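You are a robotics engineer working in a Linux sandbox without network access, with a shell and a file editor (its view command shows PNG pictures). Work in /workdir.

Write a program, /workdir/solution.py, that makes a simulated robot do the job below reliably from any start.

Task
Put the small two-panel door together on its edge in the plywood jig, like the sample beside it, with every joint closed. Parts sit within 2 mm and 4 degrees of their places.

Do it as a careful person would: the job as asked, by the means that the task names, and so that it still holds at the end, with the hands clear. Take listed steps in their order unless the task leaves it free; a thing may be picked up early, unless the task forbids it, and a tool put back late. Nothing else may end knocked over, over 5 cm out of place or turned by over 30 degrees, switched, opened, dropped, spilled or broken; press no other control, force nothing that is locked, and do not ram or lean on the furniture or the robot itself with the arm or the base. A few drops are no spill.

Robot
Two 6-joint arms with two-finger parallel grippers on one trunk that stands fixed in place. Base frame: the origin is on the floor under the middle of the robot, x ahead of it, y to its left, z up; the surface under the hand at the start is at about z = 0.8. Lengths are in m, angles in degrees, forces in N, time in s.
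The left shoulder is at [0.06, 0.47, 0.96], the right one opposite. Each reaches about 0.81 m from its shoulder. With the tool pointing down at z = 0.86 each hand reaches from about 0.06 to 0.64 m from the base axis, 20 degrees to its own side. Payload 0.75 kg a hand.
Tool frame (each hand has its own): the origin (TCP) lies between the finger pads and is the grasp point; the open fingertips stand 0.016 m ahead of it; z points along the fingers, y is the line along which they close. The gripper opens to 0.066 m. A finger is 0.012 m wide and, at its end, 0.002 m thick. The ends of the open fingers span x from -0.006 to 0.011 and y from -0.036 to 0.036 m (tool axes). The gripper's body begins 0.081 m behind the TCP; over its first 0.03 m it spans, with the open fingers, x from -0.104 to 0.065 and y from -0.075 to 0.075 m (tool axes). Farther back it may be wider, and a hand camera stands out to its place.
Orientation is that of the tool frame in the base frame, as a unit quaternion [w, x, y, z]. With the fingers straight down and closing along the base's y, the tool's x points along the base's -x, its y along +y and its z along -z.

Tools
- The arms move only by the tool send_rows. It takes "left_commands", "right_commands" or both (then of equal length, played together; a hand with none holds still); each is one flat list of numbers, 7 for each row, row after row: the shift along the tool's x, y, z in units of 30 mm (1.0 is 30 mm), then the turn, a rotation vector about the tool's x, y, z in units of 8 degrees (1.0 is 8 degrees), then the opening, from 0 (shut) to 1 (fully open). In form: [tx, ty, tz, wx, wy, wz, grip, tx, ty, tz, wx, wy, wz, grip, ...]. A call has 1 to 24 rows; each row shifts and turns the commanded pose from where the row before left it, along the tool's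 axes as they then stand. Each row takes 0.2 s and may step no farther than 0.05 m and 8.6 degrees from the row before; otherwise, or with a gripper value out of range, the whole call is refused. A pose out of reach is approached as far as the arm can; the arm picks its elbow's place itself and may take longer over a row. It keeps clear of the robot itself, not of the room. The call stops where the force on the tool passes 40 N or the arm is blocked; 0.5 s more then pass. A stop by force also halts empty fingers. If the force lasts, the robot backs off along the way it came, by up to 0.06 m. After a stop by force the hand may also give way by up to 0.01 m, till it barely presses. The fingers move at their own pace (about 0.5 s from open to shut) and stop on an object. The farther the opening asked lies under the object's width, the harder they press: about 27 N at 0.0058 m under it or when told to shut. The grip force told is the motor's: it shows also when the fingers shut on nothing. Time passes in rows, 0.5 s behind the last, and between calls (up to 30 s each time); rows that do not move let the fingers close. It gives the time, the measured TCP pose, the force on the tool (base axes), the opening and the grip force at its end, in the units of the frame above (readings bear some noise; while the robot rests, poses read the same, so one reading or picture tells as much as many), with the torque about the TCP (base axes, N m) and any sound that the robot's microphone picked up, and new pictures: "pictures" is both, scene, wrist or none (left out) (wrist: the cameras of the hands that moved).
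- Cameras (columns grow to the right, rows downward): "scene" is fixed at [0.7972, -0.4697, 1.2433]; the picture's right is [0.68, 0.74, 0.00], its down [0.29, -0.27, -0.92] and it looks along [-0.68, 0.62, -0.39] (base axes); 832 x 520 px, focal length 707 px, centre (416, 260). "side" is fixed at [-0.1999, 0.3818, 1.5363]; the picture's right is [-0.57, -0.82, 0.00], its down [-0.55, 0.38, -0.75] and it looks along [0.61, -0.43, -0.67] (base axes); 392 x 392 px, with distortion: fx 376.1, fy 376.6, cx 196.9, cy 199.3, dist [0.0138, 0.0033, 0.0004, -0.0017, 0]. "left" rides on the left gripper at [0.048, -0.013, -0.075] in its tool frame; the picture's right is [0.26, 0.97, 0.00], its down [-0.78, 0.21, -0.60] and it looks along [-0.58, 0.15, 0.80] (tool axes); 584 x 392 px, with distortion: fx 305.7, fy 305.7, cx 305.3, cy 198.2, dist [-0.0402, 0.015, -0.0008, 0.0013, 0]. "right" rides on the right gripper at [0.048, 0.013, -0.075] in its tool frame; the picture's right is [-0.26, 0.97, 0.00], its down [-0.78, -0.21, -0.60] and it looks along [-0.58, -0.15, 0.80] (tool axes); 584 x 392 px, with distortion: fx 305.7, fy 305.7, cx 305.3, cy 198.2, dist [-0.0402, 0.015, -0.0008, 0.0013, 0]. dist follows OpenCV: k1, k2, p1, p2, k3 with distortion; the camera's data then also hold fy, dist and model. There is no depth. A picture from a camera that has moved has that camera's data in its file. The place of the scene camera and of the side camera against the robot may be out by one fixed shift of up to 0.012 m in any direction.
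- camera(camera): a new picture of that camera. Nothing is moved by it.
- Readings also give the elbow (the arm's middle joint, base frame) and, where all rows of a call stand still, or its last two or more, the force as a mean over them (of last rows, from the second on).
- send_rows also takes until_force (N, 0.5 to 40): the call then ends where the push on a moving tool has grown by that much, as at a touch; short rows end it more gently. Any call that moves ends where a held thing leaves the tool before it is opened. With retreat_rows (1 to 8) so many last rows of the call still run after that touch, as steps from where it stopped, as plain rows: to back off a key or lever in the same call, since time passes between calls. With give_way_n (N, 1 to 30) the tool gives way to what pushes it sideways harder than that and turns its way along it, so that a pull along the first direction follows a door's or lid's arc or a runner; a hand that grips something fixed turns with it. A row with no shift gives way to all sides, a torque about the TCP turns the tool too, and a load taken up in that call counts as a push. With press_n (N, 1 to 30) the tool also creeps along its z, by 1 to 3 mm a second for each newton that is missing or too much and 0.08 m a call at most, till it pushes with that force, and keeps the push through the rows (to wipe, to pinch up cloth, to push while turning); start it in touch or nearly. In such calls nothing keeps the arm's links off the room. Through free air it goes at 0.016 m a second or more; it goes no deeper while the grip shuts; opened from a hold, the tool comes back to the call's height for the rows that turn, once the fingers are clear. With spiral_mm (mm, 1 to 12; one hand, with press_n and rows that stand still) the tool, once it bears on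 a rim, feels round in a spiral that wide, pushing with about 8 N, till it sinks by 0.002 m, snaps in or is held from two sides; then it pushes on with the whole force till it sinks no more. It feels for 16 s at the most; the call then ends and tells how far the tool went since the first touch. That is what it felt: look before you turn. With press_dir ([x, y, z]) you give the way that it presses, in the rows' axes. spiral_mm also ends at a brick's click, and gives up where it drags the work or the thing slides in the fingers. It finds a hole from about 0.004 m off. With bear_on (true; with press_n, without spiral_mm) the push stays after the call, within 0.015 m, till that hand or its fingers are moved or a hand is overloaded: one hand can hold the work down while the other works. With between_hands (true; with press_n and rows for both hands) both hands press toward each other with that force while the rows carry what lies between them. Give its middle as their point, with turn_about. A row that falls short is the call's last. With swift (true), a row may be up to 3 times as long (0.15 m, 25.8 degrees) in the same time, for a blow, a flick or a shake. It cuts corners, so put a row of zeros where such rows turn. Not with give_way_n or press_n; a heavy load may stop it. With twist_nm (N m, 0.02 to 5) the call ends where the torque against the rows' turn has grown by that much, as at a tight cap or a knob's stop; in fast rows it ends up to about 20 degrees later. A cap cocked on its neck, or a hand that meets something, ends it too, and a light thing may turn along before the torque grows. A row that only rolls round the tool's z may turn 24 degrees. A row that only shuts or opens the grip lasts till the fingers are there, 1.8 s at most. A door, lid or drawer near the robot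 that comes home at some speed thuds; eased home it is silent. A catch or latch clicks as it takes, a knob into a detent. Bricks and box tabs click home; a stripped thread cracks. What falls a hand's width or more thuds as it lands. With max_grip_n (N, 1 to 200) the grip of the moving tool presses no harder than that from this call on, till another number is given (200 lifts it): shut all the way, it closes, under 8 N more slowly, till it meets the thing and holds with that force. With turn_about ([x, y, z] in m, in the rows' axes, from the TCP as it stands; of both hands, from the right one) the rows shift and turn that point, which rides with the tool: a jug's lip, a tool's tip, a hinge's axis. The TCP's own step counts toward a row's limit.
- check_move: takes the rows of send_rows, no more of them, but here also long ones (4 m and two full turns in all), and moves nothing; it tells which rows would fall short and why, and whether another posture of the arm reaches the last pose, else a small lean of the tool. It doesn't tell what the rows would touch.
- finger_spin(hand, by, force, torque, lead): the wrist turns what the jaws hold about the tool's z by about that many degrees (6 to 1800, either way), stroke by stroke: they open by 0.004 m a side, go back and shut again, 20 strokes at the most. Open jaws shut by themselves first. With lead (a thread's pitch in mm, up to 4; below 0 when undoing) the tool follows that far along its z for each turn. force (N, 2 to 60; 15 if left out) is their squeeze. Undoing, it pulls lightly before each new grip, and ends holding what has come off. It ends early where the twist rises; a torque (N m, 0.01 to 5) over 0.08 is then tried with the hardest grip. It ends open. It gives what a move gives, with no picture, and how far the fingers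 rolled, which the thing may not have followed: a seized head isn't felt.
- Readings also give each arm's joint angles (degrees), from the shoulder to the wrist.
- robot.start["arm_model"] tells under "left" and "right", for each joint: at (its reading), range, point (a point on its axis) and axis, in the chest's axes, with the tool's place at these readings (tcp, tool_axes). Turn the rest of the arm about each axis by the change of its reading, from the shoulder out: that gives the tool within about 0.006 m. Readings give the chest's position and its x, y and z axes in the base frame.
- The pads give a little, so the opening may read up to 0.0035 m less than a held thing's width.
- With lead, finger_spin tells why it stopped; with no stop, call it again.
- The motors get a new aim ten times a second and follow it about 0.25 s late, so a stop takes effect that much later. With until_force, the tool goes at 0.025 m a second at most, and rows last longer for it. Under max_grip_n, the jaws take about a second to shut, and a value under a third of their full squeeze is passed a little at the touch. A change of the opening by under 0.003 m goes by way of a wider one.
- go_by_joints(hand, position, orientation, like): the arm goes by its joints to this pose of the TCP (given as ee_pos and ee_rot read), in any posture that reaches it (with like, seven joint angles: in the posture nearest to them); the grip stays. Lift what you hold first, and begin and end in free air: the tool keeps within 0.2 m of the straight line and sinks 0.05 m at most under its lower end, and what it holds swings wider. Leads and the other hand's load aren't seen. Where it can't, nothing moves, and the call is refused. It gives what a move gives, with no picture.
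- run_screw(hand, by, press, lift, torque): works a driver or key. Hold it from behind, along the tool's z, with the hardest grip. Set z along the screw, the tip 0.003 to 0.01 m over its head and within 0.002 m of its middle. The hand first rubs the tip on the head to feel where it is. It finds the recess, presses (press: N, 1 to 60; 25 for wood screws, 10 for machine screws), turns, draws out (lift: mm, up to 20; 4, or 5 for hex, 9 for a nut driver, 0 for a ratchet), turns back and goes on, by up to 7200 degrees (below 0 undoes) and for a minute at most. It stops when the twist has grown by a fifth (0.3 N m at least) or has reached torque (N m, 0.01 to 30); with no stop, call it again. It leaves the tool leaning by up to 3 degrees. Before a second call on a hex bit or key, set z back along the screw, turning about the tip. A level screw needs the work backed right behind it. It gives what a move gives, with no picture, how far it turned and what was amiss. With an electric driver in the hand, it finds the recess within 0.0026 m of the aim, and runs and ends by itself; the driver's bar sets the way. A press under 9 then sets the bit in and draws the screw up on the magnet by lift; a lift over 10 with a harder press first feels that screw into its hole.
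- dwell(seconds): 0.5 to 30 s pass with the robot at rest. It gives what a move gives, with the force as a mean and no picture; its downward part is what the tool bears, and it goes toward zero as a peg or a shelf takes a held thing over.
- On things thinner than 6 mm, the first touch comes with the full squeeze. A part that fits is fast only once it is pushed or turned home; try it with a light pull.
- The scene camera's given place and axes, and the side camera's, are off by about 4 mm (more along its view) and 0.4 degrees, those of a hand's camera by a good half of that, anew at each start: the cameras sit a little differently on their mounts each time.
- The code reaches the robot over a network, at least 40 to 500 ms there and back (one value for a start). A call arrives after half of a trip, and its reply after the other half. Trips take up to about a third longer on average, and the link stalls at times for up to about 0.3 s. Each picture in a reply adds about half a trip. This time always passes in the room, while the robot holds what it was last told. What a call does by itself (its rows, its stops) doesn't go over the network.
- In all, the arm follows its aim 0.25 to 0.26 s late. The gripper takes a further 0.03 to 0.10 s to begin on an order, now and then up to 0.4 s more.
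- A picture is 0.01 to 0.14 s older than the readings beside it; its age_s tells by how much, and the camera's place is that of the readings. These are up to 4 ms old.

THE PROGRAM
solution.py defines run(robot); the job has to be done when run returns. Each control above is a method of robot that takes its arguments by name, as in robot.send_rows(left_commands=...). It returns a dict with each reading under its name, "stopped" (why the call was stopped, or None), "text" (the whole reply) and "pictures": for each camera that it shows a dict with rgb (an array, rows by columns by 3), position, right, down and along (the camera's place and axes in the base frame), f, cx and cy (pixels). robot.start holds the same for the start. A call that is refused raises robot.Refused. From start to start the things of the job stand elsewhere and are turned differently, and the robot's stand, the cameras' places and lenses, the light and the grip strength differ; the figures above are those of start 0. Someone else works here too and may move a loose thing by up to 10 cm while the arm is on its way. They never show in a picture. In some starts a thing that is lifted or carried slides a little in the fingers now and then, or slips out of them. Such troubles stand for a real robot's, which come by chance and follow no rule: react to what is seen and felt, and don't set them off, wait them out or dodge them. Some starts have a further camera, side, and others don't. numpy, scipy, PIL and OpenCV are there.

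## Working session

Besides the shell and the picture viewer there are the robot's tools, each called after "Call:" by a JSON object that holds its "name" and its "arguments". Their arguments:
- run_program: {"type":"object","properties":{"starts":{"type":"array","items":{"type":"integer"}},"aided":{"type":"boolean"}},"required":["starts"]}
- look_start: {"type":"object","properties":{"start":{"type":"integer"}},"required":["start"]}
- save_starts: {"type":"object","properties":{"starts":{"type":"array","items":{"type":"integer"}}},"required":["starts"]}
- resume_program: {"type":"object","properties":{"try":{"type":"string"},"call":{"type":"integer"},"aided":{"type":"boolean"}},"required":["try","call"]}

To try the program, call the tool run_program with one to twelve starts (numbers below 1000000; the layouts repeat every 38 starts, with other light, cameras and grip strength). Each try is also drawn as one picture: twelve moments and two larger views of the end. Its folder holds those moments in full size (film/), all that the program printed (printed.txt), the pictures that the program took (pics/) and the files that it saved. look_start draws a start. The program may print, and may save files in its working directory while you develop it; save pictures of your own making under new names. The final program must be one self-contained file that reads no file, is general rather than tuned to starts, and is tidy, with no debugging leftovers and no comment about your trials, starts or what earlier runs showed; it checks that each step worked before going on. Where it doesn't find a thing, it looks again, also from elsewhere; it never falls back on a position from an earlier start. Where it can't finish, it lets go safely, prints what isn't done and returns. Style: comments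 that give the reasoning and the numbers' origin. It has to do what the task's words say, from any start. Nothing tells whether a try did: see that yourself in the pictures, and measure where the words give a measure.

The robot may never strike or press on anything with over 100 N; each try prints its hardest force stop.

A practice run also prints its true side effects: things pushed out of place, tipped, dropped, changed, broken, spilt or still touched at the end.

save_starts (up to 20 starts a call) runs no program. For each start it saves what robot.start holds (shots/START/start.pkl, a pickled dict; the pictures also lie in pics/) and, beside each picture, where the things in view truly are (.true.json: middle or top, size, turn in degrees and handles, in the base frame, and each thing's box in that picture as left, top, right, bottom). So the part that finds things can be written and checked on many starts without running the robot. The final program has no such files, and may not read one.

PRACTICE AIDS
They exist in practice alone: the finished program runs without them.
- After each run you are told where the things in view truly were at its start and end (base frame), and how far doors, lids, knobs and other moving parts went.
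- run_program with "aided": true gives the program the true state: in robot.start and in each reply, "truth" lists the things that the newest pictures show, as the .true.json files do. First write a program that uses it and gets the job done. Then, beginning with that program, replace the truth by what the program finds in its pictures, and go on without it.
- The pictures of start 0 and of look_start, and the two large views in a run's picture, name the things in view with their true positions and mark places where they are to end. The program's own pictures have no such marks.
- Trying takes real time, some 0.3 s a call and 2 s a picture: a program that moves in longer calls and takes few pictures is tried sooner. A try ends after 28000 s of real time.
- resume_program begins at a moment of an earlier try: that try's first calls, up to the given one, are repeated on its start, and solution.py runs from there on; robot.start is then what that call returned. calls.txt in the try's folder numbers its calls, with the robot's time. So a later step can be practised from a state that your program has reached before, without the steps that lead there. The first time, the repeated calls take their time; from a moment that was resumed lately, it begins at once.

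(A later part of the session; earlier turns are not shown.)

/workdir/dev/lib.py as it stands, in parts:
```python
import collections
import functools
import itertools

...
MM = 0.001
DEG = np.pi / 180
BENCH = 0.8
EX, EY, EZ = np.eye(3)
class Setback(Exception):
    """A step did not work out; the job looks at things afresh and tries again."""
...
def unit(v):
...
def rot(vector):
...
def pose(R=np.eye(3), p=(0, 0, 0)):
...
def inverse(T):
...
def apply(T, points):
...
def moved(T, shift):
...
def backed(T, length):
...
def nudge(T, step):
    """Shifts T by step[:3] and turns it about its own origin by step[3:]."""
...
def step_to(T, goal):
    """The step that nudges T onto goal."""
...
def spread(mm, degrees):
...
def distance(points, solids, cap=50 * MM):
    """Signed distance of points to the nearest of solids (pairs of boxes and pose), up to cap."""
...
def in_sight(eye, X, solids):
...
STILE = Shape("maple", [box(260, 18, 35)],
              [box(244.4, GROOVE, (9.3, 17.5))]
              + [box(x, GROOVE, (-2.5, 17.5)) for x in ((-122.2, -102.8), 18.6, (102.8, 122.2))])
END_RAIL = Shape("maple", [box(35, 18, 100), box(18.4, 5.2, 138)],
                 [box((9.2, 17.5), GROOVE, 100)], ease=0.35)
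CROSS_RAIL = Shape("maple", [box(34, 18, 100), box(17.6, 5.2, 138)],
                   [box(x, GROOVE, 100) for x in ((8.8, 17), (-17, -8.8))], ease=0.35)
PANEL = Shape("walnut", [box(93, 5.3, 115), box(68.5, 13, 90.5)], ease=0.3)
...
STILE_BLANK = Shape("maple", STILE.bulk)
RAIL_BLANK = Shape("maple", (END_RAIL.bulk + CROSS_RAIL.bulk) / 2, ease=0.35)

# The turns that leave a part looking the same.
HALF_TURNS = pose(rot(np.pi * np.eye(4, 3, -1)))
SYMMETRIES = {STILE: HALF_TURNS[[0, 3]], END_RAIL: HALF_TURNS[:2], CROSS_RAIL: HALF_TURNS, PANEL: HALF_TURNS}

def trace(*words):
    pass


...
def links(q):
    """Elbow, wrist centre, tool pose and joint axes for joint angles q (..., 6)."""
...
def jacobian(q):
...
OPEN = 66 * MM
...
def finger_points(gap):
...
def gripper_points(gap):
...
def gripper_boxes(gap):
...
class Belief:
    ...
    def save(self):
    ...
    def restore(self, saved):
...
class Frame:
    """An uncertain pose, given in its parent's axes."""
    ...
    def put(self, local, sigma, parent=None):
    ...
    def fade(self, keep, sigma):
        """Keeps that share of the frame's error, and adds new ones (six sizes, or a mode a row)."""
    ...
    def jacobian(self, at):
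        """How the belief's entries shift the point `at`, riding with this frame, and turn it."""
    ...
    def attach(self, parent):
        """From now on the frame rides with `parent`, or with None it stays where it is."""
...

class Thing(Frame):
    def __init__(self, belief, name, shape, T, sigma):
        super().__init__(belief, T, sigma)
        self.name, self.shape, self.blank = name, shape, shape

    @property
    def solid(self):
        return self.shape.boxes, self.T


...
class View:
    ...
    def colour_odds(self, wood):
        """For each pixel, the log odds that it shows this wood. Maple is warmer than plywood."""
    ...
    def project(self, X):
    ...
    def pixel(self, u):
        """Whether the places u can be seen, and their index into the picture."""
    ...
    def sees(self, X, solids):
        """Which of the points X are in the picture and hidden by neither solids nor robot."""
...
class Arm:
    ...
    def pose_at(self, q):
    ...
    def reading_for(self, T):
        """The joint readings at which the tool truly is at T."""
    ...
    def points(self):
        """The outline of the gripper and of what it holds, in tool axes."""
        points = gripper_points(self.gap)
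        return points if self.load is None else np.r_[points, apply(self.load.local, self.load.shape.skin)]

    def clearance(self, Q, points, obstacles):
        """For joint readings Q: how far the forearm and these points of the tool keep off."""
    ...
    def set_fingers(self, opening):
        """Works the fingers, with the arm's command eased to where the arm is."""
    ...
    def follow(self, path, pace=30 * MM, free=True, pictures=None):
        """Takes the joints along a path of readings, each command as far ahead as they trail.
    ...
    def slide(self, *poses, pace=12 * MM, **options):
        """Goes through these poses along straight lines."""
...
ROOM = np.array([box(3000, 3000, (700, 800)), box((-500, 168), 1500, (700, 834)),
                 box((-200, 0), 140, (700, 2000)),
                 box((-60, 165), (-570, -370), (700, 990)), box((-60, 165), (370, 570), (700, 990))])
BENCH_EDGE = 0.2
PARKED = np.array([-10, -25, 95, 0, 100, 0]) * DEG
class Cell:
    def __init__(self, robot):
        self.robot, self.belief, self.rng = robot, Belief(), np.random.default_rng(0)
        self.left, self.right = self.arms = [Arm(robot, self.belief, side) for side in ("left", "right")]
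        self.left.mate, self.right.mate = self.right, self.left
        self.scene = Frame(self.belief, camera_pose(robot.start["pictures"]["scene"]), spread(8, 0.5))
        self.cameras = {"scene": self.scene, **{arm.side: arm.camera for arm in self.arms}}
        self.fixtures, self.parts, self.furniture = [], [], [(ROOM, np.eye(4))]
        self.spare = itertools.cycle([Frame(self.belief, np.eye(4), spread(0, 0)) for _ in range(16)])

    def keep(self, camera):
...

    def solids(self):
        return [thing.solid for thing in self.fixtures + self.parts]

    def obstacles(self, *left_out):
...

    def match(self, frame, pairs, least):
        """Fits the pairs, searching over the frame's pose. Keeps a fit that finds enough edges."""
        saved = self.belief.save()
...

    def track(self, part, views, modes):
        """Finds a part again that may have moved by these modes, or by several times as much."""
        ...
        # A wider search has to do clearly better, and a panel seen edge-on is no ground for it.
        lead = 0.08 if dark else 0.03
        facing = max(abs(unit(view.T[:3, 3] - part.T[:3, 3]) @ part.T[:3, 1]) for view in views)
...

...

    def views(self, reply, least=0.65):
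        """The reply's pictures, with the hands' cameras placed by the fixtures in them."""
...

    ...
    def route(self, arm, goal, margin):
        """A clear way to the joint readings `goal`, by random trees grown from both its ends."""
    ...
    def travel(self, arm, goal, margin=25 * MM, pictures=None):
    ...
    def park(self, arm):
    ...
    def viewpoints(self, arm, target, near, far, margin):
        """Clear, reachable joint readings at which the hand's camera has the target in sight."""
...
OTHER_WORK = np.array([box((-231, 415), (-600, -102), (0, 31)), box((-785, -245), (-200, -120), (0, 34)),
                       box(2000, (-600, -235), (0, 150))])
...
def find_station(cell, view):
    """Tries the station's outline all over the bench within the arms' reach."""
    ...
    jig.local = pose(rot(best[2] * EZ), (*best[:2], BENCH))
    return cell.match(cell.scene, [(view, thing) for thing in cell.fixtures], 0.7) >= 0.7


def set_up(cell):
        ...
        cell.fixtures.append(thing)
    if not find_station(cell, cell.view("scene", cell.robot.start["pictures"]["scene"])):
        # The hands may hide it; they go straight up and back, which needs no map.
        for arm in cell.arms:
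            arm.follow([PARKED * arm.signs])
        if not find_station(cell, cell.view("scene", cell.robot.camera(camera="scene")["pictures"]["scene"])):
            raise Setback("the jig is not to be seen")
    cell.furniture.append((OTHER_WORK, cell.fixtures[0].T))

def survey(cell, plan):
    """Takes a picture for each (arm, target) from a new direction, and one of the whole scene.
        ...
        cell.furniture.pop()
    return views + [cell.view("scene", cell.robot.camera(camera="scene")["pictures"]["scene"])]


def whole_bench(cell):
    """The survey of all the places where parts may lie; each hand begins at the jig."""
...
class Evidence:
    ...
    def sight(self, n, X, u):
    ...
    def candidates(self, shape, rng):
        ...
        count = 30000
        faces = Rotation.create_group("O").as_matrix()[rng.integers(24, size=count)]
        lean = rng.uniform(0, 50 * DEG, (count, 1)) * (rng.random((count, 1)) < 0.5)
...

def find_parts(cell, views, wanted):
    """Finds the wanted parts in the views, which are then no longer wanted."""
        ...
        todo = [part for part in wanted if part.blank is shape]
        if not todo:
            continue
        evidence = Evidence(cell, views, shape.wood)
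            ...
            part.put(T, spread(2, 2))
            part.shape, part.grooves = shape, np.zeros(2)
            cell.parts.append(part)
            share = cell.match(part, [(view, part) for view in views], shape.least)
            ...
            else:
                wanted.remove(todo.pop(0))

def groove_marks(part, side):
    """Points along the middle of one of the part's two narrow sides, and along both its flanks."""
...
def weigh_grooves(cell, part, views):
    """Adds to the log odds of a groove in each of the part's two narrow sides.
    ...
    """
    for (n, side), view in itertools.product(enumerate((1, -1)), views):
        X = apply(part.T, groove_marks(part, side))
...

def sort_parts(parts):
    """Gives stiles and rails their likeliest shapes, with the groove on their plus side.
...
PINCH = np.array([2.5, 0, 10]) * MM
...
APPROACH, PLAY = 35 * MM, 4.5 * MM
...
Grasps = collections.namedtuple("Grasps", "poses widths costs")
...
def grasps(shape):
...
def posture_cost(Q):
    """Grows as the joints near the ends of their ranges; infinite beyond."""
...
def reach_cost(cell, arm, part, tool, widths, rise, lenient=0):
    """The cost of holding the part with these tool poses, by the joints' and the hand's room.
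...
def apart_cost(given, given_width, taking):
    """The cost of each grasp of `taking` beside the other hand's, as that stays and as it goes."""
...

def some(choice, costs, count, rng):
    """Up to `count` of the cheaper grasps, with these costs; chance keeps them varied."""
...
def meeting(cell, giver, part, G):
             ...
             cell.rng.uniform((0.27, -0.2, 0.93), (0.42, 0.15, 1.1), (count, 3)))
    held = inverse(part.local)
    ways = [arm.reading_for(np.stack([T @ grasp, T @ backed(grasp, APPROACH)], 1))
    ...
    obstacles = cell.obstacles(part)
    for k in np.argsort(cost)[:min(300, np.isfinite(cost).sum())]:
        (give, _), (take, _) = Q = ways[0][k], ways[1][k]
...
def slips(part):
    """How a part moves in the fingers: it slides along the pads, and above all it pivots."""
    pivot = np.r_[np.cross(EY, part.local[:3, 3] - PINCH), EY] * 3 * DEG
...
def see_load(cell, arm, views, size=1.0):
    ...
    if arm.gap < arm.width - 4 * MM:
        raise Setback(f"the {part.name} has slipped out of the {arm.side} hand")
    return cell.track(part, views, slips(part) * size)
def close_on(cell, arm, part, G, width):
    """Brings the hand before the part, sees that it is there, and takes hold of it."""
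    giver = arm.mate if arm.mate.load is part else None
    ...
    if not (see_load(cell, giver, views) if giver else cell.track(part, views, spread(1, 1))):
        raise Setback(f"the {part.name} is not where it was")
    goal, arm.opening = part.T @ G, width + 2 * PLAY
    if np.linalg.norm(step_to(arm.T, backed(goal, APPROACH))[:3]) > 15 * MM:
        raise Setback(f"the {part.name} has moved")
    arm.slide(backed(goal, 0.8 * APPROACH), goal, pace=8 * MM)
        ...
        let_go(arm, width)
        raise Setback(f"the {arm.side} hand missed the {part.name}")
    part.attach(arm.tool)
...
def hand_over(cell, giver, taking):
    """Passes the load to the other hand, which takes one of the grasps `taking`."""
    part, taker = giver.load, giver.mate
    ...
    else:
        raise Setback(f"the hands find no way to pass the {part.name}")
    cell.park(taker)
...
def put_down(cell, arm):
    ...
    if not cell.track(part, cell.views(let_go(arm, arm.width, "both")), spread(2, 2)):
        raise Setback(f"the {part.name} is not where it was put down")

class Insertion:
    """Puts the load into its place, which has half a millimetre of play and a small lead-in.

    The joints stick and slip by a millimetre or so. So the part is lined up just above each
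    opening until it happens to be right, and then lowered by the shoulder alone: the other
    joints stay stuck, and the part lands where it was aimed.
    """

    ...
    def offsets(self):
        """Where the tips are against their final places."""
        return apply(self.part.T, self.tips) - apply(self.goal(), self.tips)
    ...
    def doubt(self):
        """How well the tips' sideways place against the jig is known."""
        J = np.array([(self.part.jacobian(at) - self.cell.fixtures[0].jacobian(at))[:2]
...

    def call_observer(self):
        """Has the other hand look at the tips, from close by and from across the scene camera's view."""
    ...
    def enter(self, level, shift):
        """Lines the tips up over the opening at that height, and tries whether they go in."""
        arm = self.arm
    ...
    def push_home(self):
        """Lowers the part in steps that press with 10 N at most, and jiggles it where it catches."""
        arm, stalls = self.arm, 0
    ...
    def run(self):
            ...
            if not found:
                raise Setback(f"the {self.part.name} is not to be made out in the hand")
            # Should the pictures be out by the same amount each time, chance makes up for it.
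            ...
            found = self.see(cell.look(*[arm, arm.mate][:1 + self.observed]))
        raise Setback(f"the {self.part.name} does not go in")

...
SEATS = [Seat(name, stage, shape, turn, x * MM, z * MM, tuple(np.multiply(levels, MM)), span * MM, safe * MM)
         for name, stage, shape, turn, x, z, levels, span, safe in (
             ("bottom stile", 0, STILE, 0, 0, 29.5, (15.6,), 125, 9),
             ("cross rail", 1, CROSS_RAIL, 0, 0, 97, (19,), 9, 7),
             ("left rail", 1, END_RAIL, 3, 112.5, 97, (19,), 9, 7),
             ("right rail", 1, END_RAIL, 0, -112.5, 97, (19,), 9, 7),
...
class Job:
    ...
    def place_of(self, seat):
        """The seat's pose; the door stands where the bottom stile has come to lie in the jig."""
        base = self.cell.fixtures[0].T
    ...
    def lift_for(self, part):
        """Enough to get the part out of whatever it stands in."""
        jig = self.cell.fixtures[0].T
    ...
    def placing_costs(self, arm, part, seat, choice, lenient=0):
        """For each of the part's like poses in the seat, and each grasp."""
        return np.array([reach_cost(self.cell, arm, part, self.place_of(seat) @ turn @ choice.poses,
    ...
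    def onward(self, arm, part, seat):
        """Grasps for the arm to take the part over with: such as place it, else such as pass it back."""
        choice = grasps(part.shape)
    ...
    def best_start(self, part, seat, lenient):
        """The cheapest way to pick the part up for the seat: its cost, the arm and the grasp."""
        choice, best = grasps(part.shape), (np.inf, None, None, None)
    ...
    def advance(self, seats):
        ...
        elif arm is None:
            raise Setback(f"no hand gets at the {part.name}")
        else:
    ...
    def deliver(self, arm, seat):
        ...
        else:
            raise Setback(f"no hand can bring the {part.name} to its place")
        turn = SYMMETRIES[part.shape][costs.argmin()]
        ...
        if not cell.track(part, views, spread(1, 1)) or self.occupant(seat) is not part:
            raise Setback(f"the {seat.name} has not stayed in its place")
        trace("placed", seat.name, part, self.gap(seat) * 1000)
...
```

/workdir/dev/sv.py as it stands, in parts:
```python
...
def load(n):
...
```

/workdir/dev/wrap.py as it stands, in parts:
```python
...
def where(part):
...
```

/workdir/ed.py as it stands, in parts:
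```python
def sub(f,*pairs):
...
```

```bash
cd /workdir; cat dev/wrap.py; cat dev/mock.py; cat build.py ed.py lg.sh; cat solution.py; ls runs | tail -20; ls /tmp/*.pkl
```

```text
"""Runs the job with logging, overlays, a record of replies and a watchdog."""
import os; os.environ['OPENBLAS_NUM_THREADS']='1'
import shutil, traceback
from dev import *
S=dict(job=None,robot=None,n=0,draw=True)
def fmt(w):
    if isinstance(w,Thing): return '%s#%d'%(w.name,w.span.start//6)
    if isinstance(w,list): return '['+' '.join(fmt(x) for x in w)+']'
    return '%.2f'%w if isinstance(w,float) else str(w)
def in_jig(T): return inverse(S['job'].cell.fixtures[0].T)@T
NAMES={'stile':('door stile',),'rail':('end rail','cross rail'),'panel':('raised panel',)}
def where(part):
    T=in_jig(part.T); r=S['robot']; out='at %s rv %s'%(T[:3,3]*1000,Rotation.from_matrix(T[:3,:3]).as_rotvec()/DEG)
    ts=[t for t in (r.last.get('truth') or []) if t['name'] in NAMES[part.name]]
    if ts and S.get('jig') is not None:
        P=[(inverse(S['jig'])@tpose(t)) for t in ts]; k=np.argmin([np.linalg.norm(p[:3,3]-T[:3,3]) for p in P])
        out+=' ERR %s true yaw %s tilt %s est tilt %.1f'%((T[:3,3]-P[k][:3,3])*1000,ts[k]['yaw'],ts[k]['tilt'],np.degrees(np.arccos(T[2,2])))
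    return out
def tr(*a):
    r=S['robot']; extra=''
    if a[0] in('track','placed'): extra=where([w for w in a if isinstance(w,Thing)][0])
    if a[0]=='stock': extra=''.join('\n      %s %s %s %s'%(fmt(p),[k for k,v in vars(lib).items() if v is p.shape][0],getattr(p,'grooves',''),where(p)) for p in a[1])
    log('%3d %5.0f'%(r.n,r.last.get('t',0)),*map(fmt,a),extra)
class Recorder:
    def __init__(s,robot):
        s.robot,s.start,s.Refused,s.n,s.last=robot,robot.start,robot.Refused,0,robot.start; s.keep('start',{},robot.start)
    def keep(s,name,kw,o):
        if S.get('replay'): return
        o=dict(o,pictures={k:{a:b for a,b in p.items() if a!='rgb'} for k,p in (o.get('pictures') or {}).items()})
        pickle.dump((name,kw,o),open('rec.pkl','ab'))
    def __getattr__(s,name):
        def f(**kw):
            o=getattr(s.robot,name)(**kw); s.n+=1; s.last=o; s.keep(name,kw,o)
            if o.get('stopped'): tr('STOPPED',o['stopped'],o['text'][:300].replace('\n',' | '))
            elif 'thud' in o['text'] or 'sound' in o['text']: tr('SOUND',[l for l in o['text'].split('\n') if 'thud' in l or 'sound' in l])
            return o
        return f
def hook():
    lib.trace=tr
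    _v=Cell.view
    def view(s,name,picture):
        v=_v(s,name,picture); v.rgb=picture['rgb']; v.name=name; v.n=S['robot'].n; return v
    Cell.view=view
    _t=Cell.track
    def track(s,part,views,*a,**k):
        o=_t(s,part,views,*a,**k)
        if S['draw'] and len(views)<4:
            os.makedirs('ov',exist_ok=True)
            for v in views: cv2.imwrite('ov/%03d_%s.jpg'%(v.n,v.name),draw(v,v.rgb,s.fixtures+s.parts,2,hidden=False),[cv2.IMWRITE_JPEG_QUALITY,85])
        return o
    Cell.track=track
    _w=Cell.views
    def views(s,*a,**k):
        o=_w(s,*a,**k); tr('views',[(v.name+' %.2f'%v.share) for v in o if hasattr(v,'share')]); return o
    Cell.views=views
    _i=Job.__init__
    def init(s,robot): S['job']=s; _i(s,robot)
    Job.__init__=init
def run(robot,limit=1500):
    if not S.get('replay'): watchdog(limit); shutil.copy('/workdir/dev/lib.py','lib_used.py')
    S['robot']=robot=Recorder(robot); hook(); t0=time.process_time()
    tj=[t for t in robot.start.get('truth') or [] if t['name']=='sample door']
    if tj: S['jig']=pose(rot(90*DEG*EZ),(tj[0]['centre'][0]-.045,tj[0]['centre'][1]-.3,.8))
    try: lib.run(robot)
    except Exception: log(traceback.format_exc()); raise
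    finally: tr('END cpu',time.process_time()-t0)
"""Logic and planning test with vision switched off: python mock.py STARTS"""
import os; os.environ['OPENBLAS_NUM_THREADS']='1'
from dev import *
from stub import Stub
V_='-v' in sys.argv
def fmt(w):
    if isinstance(w,Thing): return w.name
    if isinstance(w,list): return str([fmt(x) for x in w])
    return '%.2f'%w if isinstance(w,float) else str(w)
lib.trace=lambda *a:(V_ or a[0] in('plan','deliver','SETBACK')) and print('  ',*map(fmt,a))
Cell.views=lambda s,r,least=0:[]; Cell.track=lambda *a:True; Insertion.doubt=lambda s:0.0006
_sf=Arm.set_fingers
def read(s,reply,_r=Arm.read):
    _r(s,reply)
    if getattr(s,'opening',1)==0: s.gap=s.w
Arm.read=read
_c=lib.close_on
def close_on(cell,arm,part,G,w): arm.w=w-.0007; _c(cell,arm,part,G,w)
lib.close_on=close_on
lib.SAG*=0; lib.FRICTION*=0
for n in [a for a in sys.argv[1:] if a!='-v']:
    c,V,off=pickle.load(open(f'/tmp/found{n}.pkl','rb')); r=Stub(n); c.robot=r; c.spare=itertools.cycle(c.spare)
    for a in c.arms: a.robot=r; a.read(r.start); a.guess_aim(spread(0,0)); a.doubt*=0
    for p in c.parts: p.blank=p.shape={'stile':STILE_BLANK,'rail':RAIL_BLANK,'panel':PANEL}[p.name]
    for p in c.parts[2:]:
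        G=tpose(p.truth); k=2 if p.name=='stile' else 0; s=p.T[:3,k]@G[:3,k]
        p.grooves=np.array([9.,9.]) if p.truth['name']=='cross rail' else np.array([9.,-9.])*np.sign(s)
    sort_parts(c.parts); j=Job.__new__(Job); j.cell=c; j.lost=[]; j.begin=lambda:0; cnt=[0]
    def stock():
        cnt[0]+=1
        if cnt[0]>3: raise KeyboardInterrupt
    j.take_stock=stock; t0=time.process_time(); print('start',n)
    try: j.run()
    except KeyboardInterrupt: pass
    print(' done',[bool(j.occupant(s)) for s in SEATS].count(True),'calls',r.n,'t %.0f cpu %.0f'%(r.t,time.process_time()-t0),flush=True)
"""build.py [parts...] -> concatenates src parts into dev/lib.py"""
import glob
src=''.join(open(f).read() for f in sorted(glob.glob('/workdir/src/p*.py')))
open('/workdir/dev/lib.py','w').write(src)
def sub(f,*pairs):
    f='/workdir/src/'+[n for n in __import__('os').listdir('/workdir/src') if n.startswith(f)][0]; s=open(f).read()
    for a,b in zip(pairs[::2],pairs[1::2]):
        if isinstance(a,tuple):
            assert s.count(a[0])==1,(a[0],s.count(a[0])); i=s.index(a[0]); j=s.index(a[1],i) if a[1] else len(s); s=s[:i]+b+s[j:]
        else:
            assert s.count(a)==1,(a,s.count(a)); s=s.replace(a,b)
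    open(f,'w').write(s)
#!/bin/bash
# lg.sh RUNDIR [from to] : key lines, or all lines in a range of calls
if [ -n "$2" ]; then awk -v a=$2 -v b=$3 '($1+0>=a && $1+0<=b)' runs/$1/log.txt | sed 's/  */ /g; s/true yaw/yaw/; s/est tilt/est/' | cut -c1-190
else grep -E " plan |SETBACK|STOPPED|SOUND|END cpu|WATCH|Error|Refused" runs/$1/log.txt | sed 's/  */ /g' | cut -c1-160 | awk '{k=$0; sub(/^ *[0-9]+ +[0-9]+/,"",k); if(k!=p) print; p=k}'; fi
import sys; sys.path.insert(0,'/workdir/dev')
import wrap
def run(robot): wrap.run(robot,1300)
014_start30
014_start5
015_start0
015_start1
015_start11
015_start2
015_start21
015_start22
015_start3
015_start37
015_start4
015_start5
015_start7
015_start9
016_start1
016_start2
016_start3
016_start4
016_start7
016_start9
/tmp/found0.pkl
/tmp/found1.pkl
/tmp/found11.pkl
/tmp/found2.pkl
/tmp/found21.pkl
/tmp/found22.pkl
/tmp/found3.pkl
/tmp/found37.pkl
/tmp/found4.pkl
/tmp/found5.pkl
/tmp/found7.pkl
/tmp/found9.pkl
```

```bash
cd /workdir; ls runs/016_start1 runs/016_start1/film | head -40; ./lg.sh 016_start1; ./lg.sh 016_start1 100 150 | head -70
```

```text
runs/016_start1:
calls.txt
film
film.png
lib_used.py
log.txt
ov
pics
printed.txt
rec.pkl
solution.py

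runs/016_start1/film:
00_0s.png
01_46s.png
02_67s.png
03_93s.png
04_132s.png
05_162s.png
06_201s.png
07_231s.png
08_289s.png
09_335s.png
10_347s.png
11_368s.png
 16 62 plan bottom stile stile#30 0.53 right [] 
 28 93 plan cross rail rail#31 0.79 right [] 
 42 136 plan left rail rail#33 1.32 right [] 
 58 179 plan right rail rail#32 2.12 right [] 
 71 214 plan left panel panel#35 1.42 right [] 
100 282 plan right panel panel#34 2.66 right [] 
120 330 plan top stile stile#29 0.19 right [] 
134 368 END cpu 34.86 
100 282 views [right 0.92] 
100 282 track panel#35 0.80 1 True at [56.83 -0.05 97.83] rv [ 0.02 -0.12 0.25] ERR [ 0.83 -0.05 1.83] yaw -90.0 tilt 0 est 0.1
100 282 placed left panel panel#35 1.42 at [56.83 -0.05 97.83] rv [ 0.02 -0.12 0.25] ERR [ 0.83 -0.05 1.83] yaw -90.0 tilt 0 est 0.1
100 282 plan right panel panel#34 2.66 right [] 
102 289 views [right 0.88] 
102 289 track panel#34 0.59 6 True at [248.94 62.36 62.1 ] rv [ 0.3 -0.14 -0.21] ERR [-1.06 0.36 1.1 ] yaw -90.0 tilt 0 est 0.3
104 294 grasp panel#34 right [ 2.14 -0.07 1.13] [-0. 0.71 -0.71] [[-12. 0. 39.]] 0.01 
106 298 views [right 0.85] 
106 298 track panel#34 0.71 1 True at [248.18 62.05 112.02] rv [ 0.05 -0.84 -0.27] ERR [-1.82 1.05 0.02] yaw -90.0 tilt 0 est 0.8
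106 298 deliver right [0.87 inf inf inf] 
107 303 views [right 1.00] 
107 303 track rail#31 0.93 3 True at [-1.77 -1.22 98.11] rv [-178.71 -0.59 -2.86] ERR [-1.77 -1.22 1.11] yaw -90.0 tilt 0 est 177.8
107 303 track rail#33 0.93 1 True at [112.35 0.11 96.86] rv [ -0.46 -179.93 0.21] ERR [ 0.35 0.11 -0.14] yaw -90.0 tilt 180 est 179.8
107 303 track rail#32 0.78 6 True at [-112.44 0.2 97.64] rv [-179.64 2.23 -0.62] ERR [0.56 1.2 0.64] yaw 90.0 tilt 180 est 179.5
107 303 track panel#34 0.77 1 True at [-54.89 -1.2 239.13] rv [0.63 0.5 0.6 ] ERR [0.11 0.8 0.13] yaw -90.0 tilt 1 est 0.8
107 303 see panel#34 [ 1.69 1.07 143.03 0.56 1.06 142.25] 0.38 
109 308 peck panel#34 127.00 0.70 0.53 [3.06 2.98] -9.86 
112 313 peck panel#34 108.00 0.90 0.86 [5.17 5.18] -7.41 
113 315 push panel#34 78.59 [ 0.04 -0.26 79.57 0.16 -0.26 79.34] 0 
114 318 push panel#34 57.45 [ 0.53 0.55 56.01 0.19 0.54 56.02] 0 
115 320 push panel#34 34.01 [ 0.1 0.06 34.01 -0.14 0.06 33.89] 0 
116 322 push panel#34 11.95 [ 0.23 0.24 11.88 0.3 0.24 11.79] 0 
117 324 push panel#34 -5.00 [ 1.45 1.79 -0.2 1.83 1.79 0.85] 0 
118 325 views [right 0.90] 
118 325 track rail#31 0.94 1 True at [-1.1 -1.09 97.91] rv [-178.87 -0.09 -1.8 ] ERR [-1.1 -0.09 0.91] yaw -90.0 tilt 0 est 178.4
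118 325 track rail#33 0.95 1 True at [112.52 -0.03 96.95] rv [ -0.54 -179.76 -0.09] ERR [ 0.52 -0.03 -0.05] yaw -90.0 tilt 180 est 179.8
118 325 track rail#32 0.76 6 True at [-113.08 -0.43 97.47] rv [-179.44 -0.58 -0.78] ERR [-0.08 0.57 0.47] yaw 90.0 tilt 180 est 179.3
118 325 track panel#34 0.69 1 True at [-55.58 -0.96 96.84] rv [ 0.25 -0.8 -0.08] ERR [0.42 0.04 0.84] yaw -90.0 tilt 0 est 0.8
118 325 see panel#34 [ 1.29 1.7 -0.28 1.22 1.69 0.98] 0.52 
120 330 views [right 0.92] 
120 330 track panel#34 0.80 1 True at [-55.32 -0.25 97.74] rv [0.02 0.41 0.06] ERR [ 0.68 -0.25 1.74] yaw -90.0 tilt 0 est 0.4
120 330 placed right panel panel#34 1.57 at [-55.32 -0.25 97.74] rv [0.02 0.41 0.06] ERR [ 0.68 -0.25 1.74] yaw -90.0 tilt 0 est 0.4
120 330 plan top stile stile#29 0.19 right [] 
121 335 views [right 0.88] 
121 335 track stile#29 0.97 1 True at [ 30.05 137.15 17.49] rv [-179.57 5.1 -0.11] ERR [0.05 0.15 0.49] yaw -93.0 tilt 180 est 179.6
122 338 grasp stile#29 right [ 1.36 0.41 -0.11] [ 0.01 0.26 -0.97] [[ 0. 0. -5.]] 0.02 
124 342 views [right 0.86] 
124 342 track stile#29 0.99 1 True at [ 29.29 136.74 61.18] rv [-179.83 5.03 0.32] ERR [-0.71 -0.26 0.18] yaw -93.0 tilt 180 est 179.8
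124 342 deliver right [0.13 inf] 
125 347 views [right 0.82] 
125 347 track rail#31 0.83 1 True at [-0.92 -0.87 98.07] rv [-178.9 -0.22 -1.74] ERR [-0.92 -0.87 1.07] yaw -90.0 tilt 0 est 178.4
125 347 track rail#33 0.90 1 True at [112.47 -0.14 97.01] rv [ -0.62 -179.68 0.17] ERR [ 0.47 -0.14 0.01] yaw -90.0 tilt 180 est 179.7
125 347 track rail#32 0.95 1 True at [-113.13 -0.3 97.89] rv [-179.55 -0.43 -0.75] ERR [-0.13 -0.3 0.89] yaw 90.0 tilt 180 est 179.3
125 347 track stile#29 0.90 1 True at [ 0.7 -0.1 196.86] rv [179.95 -0.05 -0.24] ERR [-0.3 -0.1 -0.14] yaw -90.0 tilt 180 est 179.8
125 347 see stile#29 [ 0.7 1.12 32.65 0.35 1.12 32.06] 0.34 
129 355 peck stile#29 19.00 1.20 0.80 [4.52 4.73] -11.02 
130 357 push stile#29 -5.00 [ 0.47 0.19 -0.79 0.55 0.19 0.67] 0 
131 358 views [right 0.84] 
131 358 track rail#31 0.87 6 True at [-0.23 -0.07 98.24] rv [-179.34 -0.58 -1.32] ERR [-0.23 -0.07 1.24] yaw -90.0 tilt 0 est 178.9
131 358 track rail#33 0.91 1 True at [112.5 0.08 96.91] rv [ -0.66 -179.54 0.57] ERR [ 0.5 0.08 -0.09] yaw -90.0 tilt 180 est 179.4
131 358 track rail#32 0.95 1 True at [-113.13 -0.23 98.03] rv [-179.6 -0.23 -0.68] ERR [-0.13 -0.23 1.03] yaw 90.0 tilt 180 est 179.4
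131 358 track stile#29 0.90 1 True at [ -0.39 0.04 164.77] rv [-179.28 0.04 0.11] ERR [-0.39 0.04 -0.23] yaw -90.0 tilt 180 est 179.3
131 358 see stile#29 [ 0.33 0.06 0.42 -0.02 0.06 0.13] 0.34 
133 362 views [right 0.89] 
133 362 track stile#29 0.90 1 True at [ -0.27 0.14 164.79] rv [-179.7 0.14 -0. ] ERR [-0.27 0.14 0.79] yaw -90.0 tilt 180 est 179.7
133 362 placed top stile stile#29 0.29 at [ -0.27 0.14 164.79] rv [-179.7 0.14 -0. ] ERR [-0.27 0.14 0.79] yaw -90.0 tilt 180 est 179.7
134 368 END cpu 34.86 
```

View /workdir/start0/pics/000_scene.png

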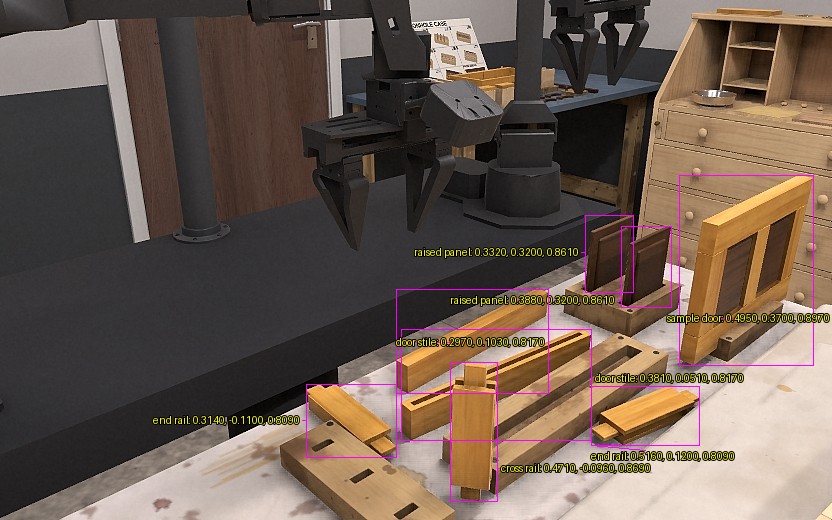

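```bash
cd /workdir; cp -r src src_bak_0300
cat > src/p9_hands.py <<'EOF'


# --------------------------------------------------------------------------------------
# Taking, handing over, putting in and letting go
# --------------------------------------------------------------------------------------

# Fingers that stand closer than half the thinnest part hold nothing.
EMPTY = 2.5 * MM


def slips(part):
    """How a part moves in the fingers: it slides along the pads, and above all it pivots."""
    pivot = np.r_[np.cross(EY, part.local[:3, 3] - PINCH), EY] * 3 * DEG
    return np.r_[np.diag(np.r_[MM, 0.3 * MM, MM, np.full(3, 0.7 * DEG)]), [pivot]]


def see_load(cell, arm, views, size=1.0):
    part = arm.load
    if arm.gap < EMPTY:
        raise Setback(f"the {part.name} has slipped out of the {arm.side} hand")
    return cell.confirm(part, views, slips(part) * size)


def close_on(cell, arm, part, G, width):
    """Brings the hand before the part, sees that it is there, and takes hold of it."""
    giver = arm.mate if arm.mate.load is part else None
    before, obstacles = backed(part.T @ G, APPROACH), cell.obstacles() + arm.mate.solids()
    # The wider the fingers stand, the more of the part the hand's camera sees between them.
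    arm.opening = next((gap for gap in np.linspace(OPEN, width + 2 * PLAY, 4)
                        if distance(apply(before, finger_points(gap)), obstacles).min() > 8 * MM),
                       width + 2 * PLAY)
    views = cell.views(cell.travel(arm, arm.reading_for(before), pictures="both"))
    if not (see_load(cell, giver, views) if giver else cell.still_there(part, views)):
        raise Setback(f"the {part.name} is not where it was")
    weigh_grooves(cell, part, views)
    goal = part.T @ G
    if np.linalg.norm(step_to(arm.T, backed(goal, APPROACH))[:3]) > 15 * MM:
        raise Setback(f"the {part.name} has moved")
    arm.set_fingers(width + 2 * PLAY)
    arm.slide(backed(goal, 0.8 * APPROACH), goal, pace=8 * MM)
    # Off the middle, one finger would shove the part before the other meets it.
    if (np.abs(step_to(arm.T, goal)[:3] @ goal[:3, :3]) > np.array([2.5, 1.5, 2]) * MM).any():
        arm.slide(goal)
    trace("grasp", part, arm.side, step_to(arm.T, goal)[:3] @ goal[:3, :3] * 1000, goal[:3, 2], apply(G, PINCH[None]) * 1000, width * 1000)
    arm.set_fingers(0)
    if not -3.5 * MM < arm.gap - width < 3 * MM:
        let_go(arm)
        if not giver:
            cell.lose(part)
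        raise Setback(f"the {arm.side} hand missed the {part.name}")
    part.attach(arm.tool)
    part.fade(1, slips(part))
    arm.load, arm.width = part, width


def let_go(arm):
    """Opens the fingers a little, and draws them back the way they came."""
    if arm.load and arm.load.parent is arm.tool:
        arm.load.attach(None)
    arm.load = None
    if arm.opening == 0:
        arm.set_fingers(arm.gap + 2 * PLAY + MM)
    arm.slide(backed(arm.T, APPROACH), pace=8 * MM)


def pick_up(cell, arm, part, G, width, rise):
    cell.park(arm.mate)
    close_on(cell, arm, part, G, width)
    start = arm.T
    views = cell.views(arm.slide(moved(start, rise * EZ), pictures="both"))
    if see_load(cell, arm, views):
        weigh_grooves(cell, part, views)
    elif not part.snug:
        # A part that hangs in the fingers no one knows how is not carried about.
        arm.slide(start, free=False)
        let_go(arm)
        raise Setback(f"the {part.name} did not come up as it should")
    part.snug = False


def show_side(cell, arm, side):
    """Turns one of the load's narrow sides to the scene camera, and looks for a groove in it."""
    part, view = arm.load, cell.view("scene", cell.robot.start["pictures"]["scene"])
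    marks, T, eye = groove_marks(part, side)[0], free_poses(cell, 8000), view.T[:3, 3]
    X, Q = apply(T, marks), arm.reading_for(T @ inverse(part.local))
    facing = (unit(X.mean(1) - T[:, :3, 3]) * unit(eye - X.mean(1))).sum(1)
    cost = np.where((facing > 0.7) & (np.abs(view.project(X) / view.size - 0.5) < 0.47).all((1, 2)),
                    posture_cost(Q) + 0.5 * np.abs(Q - arm.q).max(1) + 8 * T[:, 2, 3], np.inf)
    cell.park(arm.mate)
    for k in cheapest(cost, 100):
        if arm.clearance(Q[k], arm.points(), cell.obstacles(part)) > 25 * MM \
                and in_sight(eye, X[k], cell.obstacles(part) + arm.solids(Q[k]) + arm.mate.solids()).mean() > 0.5:
            views = cell.views(cell.travel(arm, Q[k], pictures="both"))
            if see_load(cell, arm, views):
                weigh_grooves(cell, part, views)
            return


def hand_over(cell, giver, taking):
    """Passes the load to the other hand, which takes one of the grasps `taking`."""
    part, taker = giver.load, giver.mate
    for k in cheapest(taking.costs + apart_cost(inverse(part.local), giver.width, taking), 12):
        place = meeting(cell, giver, part, taking.poses[k])
        if place is not None:
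            break
    else:
        raise Setback(f"the hands find no way to pass the {part.name}")
    cell.park(taker)
    cell.travel(giver, place)
    close_on(cell, taker, part, taking.poses[k], taking.widths[k])
    let_go(giver)
    cell.park(giver)
    see_load(cell, taker, cell.look(taker))


def put_down(cell, arm, goal, lying):
    """Lets the load go with the tool at `goal`, so that it comes to lie at the pose `lying`."""
    part = arm.load
    cell.park(arm.mate)
    cell.travel(arm, arm.reading_for(moved(goal, 40 * MM * EZ)))
    arm.slide(moved(goal, -2 * MM * EZ), pace=8 * MM, free=False)
    let_go(arm)
    part.put(lying, spread(1, 1))
    if not cell.track(part, cell.look(arm), spread(2, 2)):
        raise Setback(f"the {part.name} is not where it was put down")


def withdraw(cell):
    """After a setback, gets bare fingers back from what they are at, and a load up out of it."""
    for arm in cell.arms:
        if arm.load and arm.gap < EMPTY:
            cell.lose(arm.load)
            arm.load = None
    for arm in sorted(cell.arms, key=lambda arm: arm.load is not None):
        obstacles = cell.obstacles(arm.load) + arm.mate.solids()
        with contextlib.suppress(Setback):
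            if arm.load:
                rises = np.arange(16)[:, None] * 10 * MM * EZ
                free = distance(apply(moved(arm.T, rises), arm.points()), obstacles).min(1) > 4 * MM
                arm.slide(moved(arm.T, rises[free.argmax()] + 10 * MM * EZ))
            elif arm.clearance(arm.q, arm.points(), obstacles) < 10 * MM:
                let_go(arm)


class Insertion:
    """Puts the load into its place, which has half a millimetre of play and a small lead-in.

    The joints stick and slip by a millimetre or so. So the part is lined up just above each
    opening until it happens to be right, and then lowered by the shoulder alone: the other
    joints stay stuck, and the part lands where it was aimed.
    """

    def __init__(self, cell, arm, seat, goal, neighbours):
        self.cell, self.arm, self.part, self.lookers = cell, arm, arm.load, [arm]
        self.seat, self.goal, self.neighbours = seat, goal, neighbours
        # The two lower corners, which have to find the openings.
        half = self.part.shape.half
        self.tips = np.array([[x, 0, -np.sign(goal()[2, 2]) * half[2]] for x in (-seat.span, seat.span)])

    def offsets(self):
        """Where the tips are against their final places."""
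        return apply(self.part.T, self.tips) - apply(self.goal(), self.tips)

    def height(self):
        return self.offsets()[:, 2].mean()

    def tool_at(self, height, shift=0):
        return moved(self.goal(), height * EZ + shift) @ inverse(self.part.local)

    def see(self, size=1.0):
        views = self.cell.look(*self.lookers)
        for part in self.neighbours:
            self.cell.track(part, views, spread(0.15, 0.2))
        found = see_load(self.cell, self.arm, views, size)
        trace("see", self.part, self.offsets().ravel() * 1000, self.doubt() * 1000)
        return found

    def doubt(self):
        """How well the tips' sideways place against the jig is known."""
        J = np.array([(self.part.jacobian(at) - self.cell.fixtures[0].jacobian(at))[:2]
                      for at in apply(self.part.T, self.tips)]).reshape(4, -1)
        return np.sqrt(np.diag(J @ self.cell.belief.P @ J.T).max())

    def call_observer(self):
        """Has the other hand look on, from where this one will not come.

        A panel shows its pose best face on and whole; any other part is watched from
        close by, and from across the scene camera's line of sight.
        """
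        cell, arm, part, observer = self.cell, self.arm, self.part, self.arm.mate
        if part.shape is PANEL:
            target, near, best = part.T[:3, 3], 0.2, part.T[:3, 1]
        else:
            target, near = apply(part.T, self.tips).mean(0), 0.15
            best = unit(np.cross(target - cell.scene.T[:3, 3], EZ))
        later = [solid for back in (0, APPROACH) for solid in arm.solids(arm.reading_for(backed(self.tool_at(0), back)))]
        Q = cell.viewpoints(observer, target, near, 0.33, 30 * MM)
        Q = Q[observer.clearance(Q, gripper_points(OPEN), later) > 30 * MM][:150]
        marks = np.r_[apply(part.T, part.shape.core), apply(part.T, part.shape.corners)]
        solids, worth = cell.solids(part) + arm.solids(), []
        for tool in observer.pose_at(Q):
            camera = tool @ observer.camera.local
            eye, local = camera[:3, 3], apply(inverse(camera), marks)
            seen = (np.abs(local[:, :2]) < local[:, 2:] * [0.85, 0.55]).all(1) \
                & in_sight(eye, marks, solids + [(gripper_boxes(OPEN), tool)])
            worth.append(seen.mean() ** 2 * (0.4 + abs(unit(eye - target) @ best)) / np.linalg.norm(eye - target))
        for k in np.argsort(worth)[:-4:-1]:
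            if (path := cell.route(observer, Q[k], 25 * MM)) is not None:
                observer.follow(path)
                self.lookers = [arm, observer]
                trace("observer", worth[k], len(Q), (observer.camera.T[:3, 3] - target) * 1000)
                return

    def enter(self, level, shift):
        """Lines the tips up over the opening at that height, and tries whether they go in."""
        arm = self.arm
        shoulder = arm.base.T[:3, 3]
        swing = np.cross(arm.base.T[:3, :3] @ links(arm.q + arm.joints.offsets)[3][1],
                         apply(self.goal(), self.tips).mean(0) + level * EZ - shoulder)
        drift = swing / -swing[2] * [1, 1, 0]
        for tolerance in np.array([0.6, 0.7, 0.9, 1.2, np.inf]) * MM:
            offsets = self.offsets()
            above = offsets[:, 2:] - level
            miss = np.abs(offsets + drift * (above + MM) - shift)[:, :2].max()
            if miss < tolerance and (tolerance == np.inf or above.max() < 9 * MM):
                break
            arm.slide(self.tool_at(level + 4.5 * MM, shift - drift * 5.5 * MM), pace=6 * MM)
        # Eight millimetres too far make about 4 N, too little to turn the part in the fingers.
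        arm.follow([arm.q + np.eye(6)[1] * (above.mean() + 8 * MM) / -swing[2]], 4 * MM, free=False)
        trace("peck", self.part, level * 1000, tolerance * 1000, miss * 1000, above.ravel() * 1000, (self.height() - level) * 1000)
        return self.height() < level - 2.5 * MM

    def push_home(self):
        """Lowers the part in steps that press with 10 N at most, and jiggles it where it catches."""
        arm, stalls = self.arm, 0
        for _ in range(12):
            target = max(self.height() - 22 * MM, -5 * MM)
            arm.slide(self.tool_at(target), pace=5 * MM, free=False)
            if self.height() > max(target + 7 * MM, 2 * MM):
                stalls += 1
                target = self.height() - 8 * MM
                sways = [way * size * (1.5 + stalls) * MM for way in (EX, EY) for size in (1, -1)]
                arm.slide(*[self.tool_at(target, sway) for sway in sways + [0]], pace=4 * MM, free=False)
            trace("push", self.part, target * 1000, self.offsets().ravel() * 1000, stalls)
            if self.height() < 2 * MM or stalls > 2:
                break

    def is_in(self, slack):
        """Whether the pictures show both tips within `slack` of their depth."""
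        return self.see() and self.offsets()[:, 2].max() < slack and np.abs(self.offsets()[:, :2]).max() < 4 * MM

    def run(self, begun):
        """Ends with the part home and still held. If `begun`, it stands in its seat already."""
        arm, cell, seat, top = self.arm, self.cell, self.seat, self.seat.levels[0]
        cell.park(arm.mate)
        if not begun:
            cell.travel(arm, arm.reading_for(self.tool_at(top + 16 * MM)))
        if self.part.shape is PANEL:
            self.call_observer()
        jams = 0
        for attempt in range(10):
            found = self.see()
            # Where it doesn't go in, the pictures may mislead; then they are taken from elsewhere.
            if not found or attempt % 3 == 2 or (len(self.lookers) == 1 and self.doubt() > 0.5 * MM):
                self.call_observer()
                if not self.see(0.3 if found else 1):
                    raise Setback(f"the {self.part.name} is not to be made out in the hand")
            # Should the pictures be out by the same amount each time, chance makes up for it.
            shift = cell.rng.normal(size=3) * [1, 1, 0] * 0.15 * MM * min(attempt, 5)
            if (begun and attempt == 0) or all(self.enter(level, shift) for level in seat.levels):
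                self.push_home()
                if self.is_in(seat.slack + jams * MM):
                    return
                jams += 1
            arm.slide(moved(arm.T, max(top + 7 * MM - self.offsets()[:, 2].min(), 5 * MM) * EZ), pace=6 * MM)
            if jams > 2:
                break
        # It may be a groove that is not where it was thought to be.
        for part in [self.part] + self.neighbours:
            part.grooves = part.grooves.clip(-1, 1)
        raise Setback(f"the {self.part.name} does not go in")
EOF
cat > src/pa_job.py <<'EOF'


# --------------------------------------------------------------------------------------
# The job
# --------------------------------------------------------------------------------------

# A part's place in a fixture's axes. Parts go in by stages. `levels` are the heights over the
# place at which the part meets an opening, with tips `span` to either side of its middle.
# A part that is caught somewhere stands 7 mm proud or more; within `slack` it is home.
Seat = collections.namedtuple("Seat", "name stage shape turn fixture place levels span slack")
*SEATS, FAR_SLOT, NEAR_SLOT = [
    Seat(*head, tuple(np.multiply(place, MM)), tuple(np.multiply(levels, MM)), span * MM, slack * MM)
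    for *head, place, levels, span, slack in (
        ("bottom stile", 0, STILE, 0, 0, (0, 0, 29.5), (15.6,), 125, 2.5),
        ("cross rail", 1, CROSS_RAIL, 0, 0, (0, 0, 97), (19,), 9, 3),
        ("left rail", 1, END_RAIL, 3, 0, (112.5, 0, 97), (19,), 9, 3),
        ("right rail", 1, END_RAIL, 0, 0, (-112.5, 0, 97), (19,), 9, 3),
        ("left panel", 2, PANEL, 0, 0, (56, 0, 96.5), (127, 108), 45, 4.5),
        ("right panel", 2, PANEL, 0, 0, (-56, 0, 96.5), (127, 108), 45, 4.5),
        ("top stile", 3, STILE, 1, 0, (0, 0, 164.5), (19,), 112, 2),
        ("racked panel", 0, PANEL, 0, 1, (0, -28, 61.5), (31.8, 19.5), 45, 9),
        ("racked panel", 0, PANEL, 0, 1, (0, 28, 61.5), (31.8, 19.5), 45, 9))]
LIFT = 45 * MM
# What a handover costs in the units of the grasp costs.
HANDOVER = 3.0


def nearest_turn(part, T):
    """Of the turns that leave the part the same, the one that brings the pose T nearest to it."""
    return min(SYMMETRIES[part.shape], key=lambda turn: np.linalg.norm(step_to(T @ turn, part.T)[3:]))


def misfit(part, T):
    return step_to(T @ nearest_turn(part, T), part.T)


class Job:
    def __init__(self, robot):
        self.cell, self.seated, self.redone = Cell(robot), {}, collections.Counter()
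        self.unsure, self.inspected = True, False
        # How many more times the part in hand is taken to its seat before it is put away.
        self.chances = 0

    # ---- What lies where

    def begin(self):
        cell = self.cell
        set_up(cell)
        kinds = [("stile", STILE_BLANK)] * 2 + [("rail", RAIL_BLANK)] * 3
        cell.lost = [Thing(cell.belief, name, blank, np.eye(4), spread(0, 0)) for name, blank in kinds]
        # The panels are looked for in the two slots of their rack first.
        for slot in (FAR_SLOT, NEAR_SLOT):
            cell.parts.append(Thing(cell.belief, "panel", PANEL, np.eye(4), spread(0, 0)))
            self.assume_in(cell.parts[-1], slot, np.eye(4))

    def take_stock(self, plan):
        """Looks things over: checks the known parts, searches for the others, reviews the seats."""
        cell = self.cell
        views = survey(cell, plan)
        for part in list(cell.parts):
            if not cell.still_there(part, views):
                cell.lose(part)
        find_parts(cell, views)
        if cell.lost:
            views += survey(cell, outskirts(cell))
            find_parts(cell, views)
        for part in cell.parts:
            weigh_grooves(cell, part, views)
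        sort_parts(cell)
        self.seated = {seat: part for seat, part in self.seated.items()
                       if part in cell.parts and part.snug and self.is_begun(part, seat)}
        # Nothing is built on a missing bottom stile, and the top one goes on last.
        if SEATS[0] not in self.seated:
            self.seated = {}
        elif len(self.seated) < len(SEATS) or not self.will_do(self.seated[SEATS[-1]], SEATS[-1]):
            self.seated.pop(SEATS[-1], None)
        trace("stock", cell.parts, cell.lost, [seat.name for seat in self.seated])

    def place_of(self, seat):
        """The seat's pose; the door stands where the bottom stile has come to lie in the jig."""
        base = self.cell.fixtures[seat.fixture].T
        if seat.stage and SEATS[0] in self.seated:
            base = nudge(base, misfit(self.seated[SEATS[0]], self.place_of(SEATS[0])) * [1, 1, 0, 0, 0, 1])
        return base @ pose(p=seat.place) @ HALF_TURNS[seat.turn]

    def assume_in(self, part, seat, turn):
        """Takes the part to stand in the seat, give or take its play, until pictures say more."""
        fixture = self.cell.fixtures[seat.fixture]
        part.put(inverse(fixture.T) @ self.place_of(seat) @ turn, spread(0.5, 0.4), fixture)
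        part.attach(None)
        part.snug = True

    def is_begun(self, part, seat):
        """Whether the part stands in the seat, if proud or leaning as far as the jig lets it."""
        step = np.abs(misfit(part, self.place_of(seat)))
        return part.shape is seat.shape and step[:2].max() < 4 * MM + 0.13 * seat.place[2] \
            and step[2] < 10 * MM and step[3:].max() < 10 * DEG

    def is_home(self, part, seat):
        step = misfit(part, self.place_of(seat))
        proud = step[2] + abs(step[3:] @ self.place_of(seat)[:3, 1]) * seat.span
        return proud < seat.slack and np.abs(step[:2]).max() < 3.5 * MM and np.abs(step[3:]).max() < 4 * DEG

    def will_do(self, part, seat):
        """A part that still isn't home after two more goes is left so."""
        return self.is_home(part, seat) or (self.redone[seat] >= 2 and self.is_begun(part, seat))

    def open_seats(self):
        empty = [seat for seat in SEATS if seat not in self.seated]
        return [seat for seat in empty if seat.stage == empty[0].stage]

    def loose_parts(self):
        return [part for part in self.cell.parts if part not in self.seated.values()]

    def in_the_way(self, part, T, rise, margin):
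        """The loose parts that the part would come near on its way up from the pose T."""
        swept = [(part.shape.bulk, moved(T, height * EZ)) for height in np.arange(5 * MM, rise, 8 * MM)]
        return [other for other in self.loose_parts() if other is not part
                and distance(apply(other.T, other.shape.skin), swept).min() < margin]

    # ---- Choosing what to do

    def lift_for(self, part):
        """Enough to get the part out of whatever it stands in."""
        x, y, _ = np.abs(apply(inverse(self.cell.fixtures[0].T), part.T[None, :3, 3])[0])
        return 135 * MM if part.shape is PANEL and x < 0.13 and y < 0.02 else LIFT

    def taking_costs(self, arm, part, lenient):
        choice = grasps(part.shape)
        return choice.costs + reach_cost(self.cell, arm, part, part.T @ choice.poses, choice.widths,
                                         self.lift_for(part), lenient)

    def placing_costs(self, arm, part, seat, choice, lenient=0):
        """For each of the part's like poses in the seat, and each grasp."""
        return np.array([reach_cost(self.cell, arm, part, self.place_of(seat) @ turn @ choice.poses,
                                    choice.widths, seat.levels[0] + 16 * MM, lenient)
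                         for turn in SYMMETRIES[part.shape]])

    def onward(self, arm, part, seats):
        """Grasps for the arm to take the part over with: such as place it, else such as pass it back."""
        choice = grasps(part.shape)
        placing = np.min([self.placing_costs(arm, part, seat, choice).min(0) for seat in seats], 0)
        return Grasps(*map(np.concatenate, zip(some(choice, choice.costs + placing, 200, self.cell.rng),
                                               some(choice, choice.costs + 8, 100, self.cell.rng))))

    def best_start(self, part, seat, lenient):
        """The cheapest way to pick the part up for the seat: its cost, the arm and the grasp."""
        choice, best = grasps(part.shape), (np.inf, None, None, None)
        taking = {arm: self.taking_costs(arm, part, lenient) for arm in self.cell.arms}
        for arm, cost in taking.items():
            # Chance keeps a grasp that has failed from being tried over and over.
            cost = cost + self.placing_costs(arm, part, seat, choice).min(0) + self.cell.rng.uniform(0, 0.2, len(cost))
            if cost.min() < best[0]:
                best = cost.min(), arm, choice.poses[cost.argmin()], choice.widths[cost.argmin()]
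        for arm, cost in taking.items():
            if cost.min() + HANDOVER + 0.5 < best[0]:
                onward = self.onward(arm.mate, part, [seat])
                for G, width, first in zip(*some(choice, cost, 14, self.cell.rng)):
                    total = first + HANDOVER + min(20, (onward.costs + apart_cost(G, width, onward)).min())
                    if total < best[0]:
                        best = total, arm, G, width
        return best

    def advance(self, seats):
        """Takes up a part for one of these seats, or one that is in the way."""
        cell, loose = self.cell, self.loose_parts()
        pairs = [(seat, part) for seat, part in itertools.product(seats, loose) if part.shape is seat.shape]
        if not pairs:
            raise Setback(f"no {seats[0].name} is to be found")
        for seat, part in pairs:
            if self.is_begun(part, seat):
                return self.settle(part, seat)
        for lenient in (0, 2):
            options = []
            for seat, part in pairs:
                blocking = self.in_the_way(part, part.T, LIFT, -MM) \
                    + self.in_the_way(part, self.place_of(seat), seat.levels[0] + 30 * MM, 3 * MM)
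                parts, cell.parts = cell.parts, [other for other in cell.parts if other not in blocking]
                cost, *start = self.best_start(part, seat, lenient)
                cell.parts = parts
                options.append((cost + 4 * len(blocking), seat, part, start, blocking))
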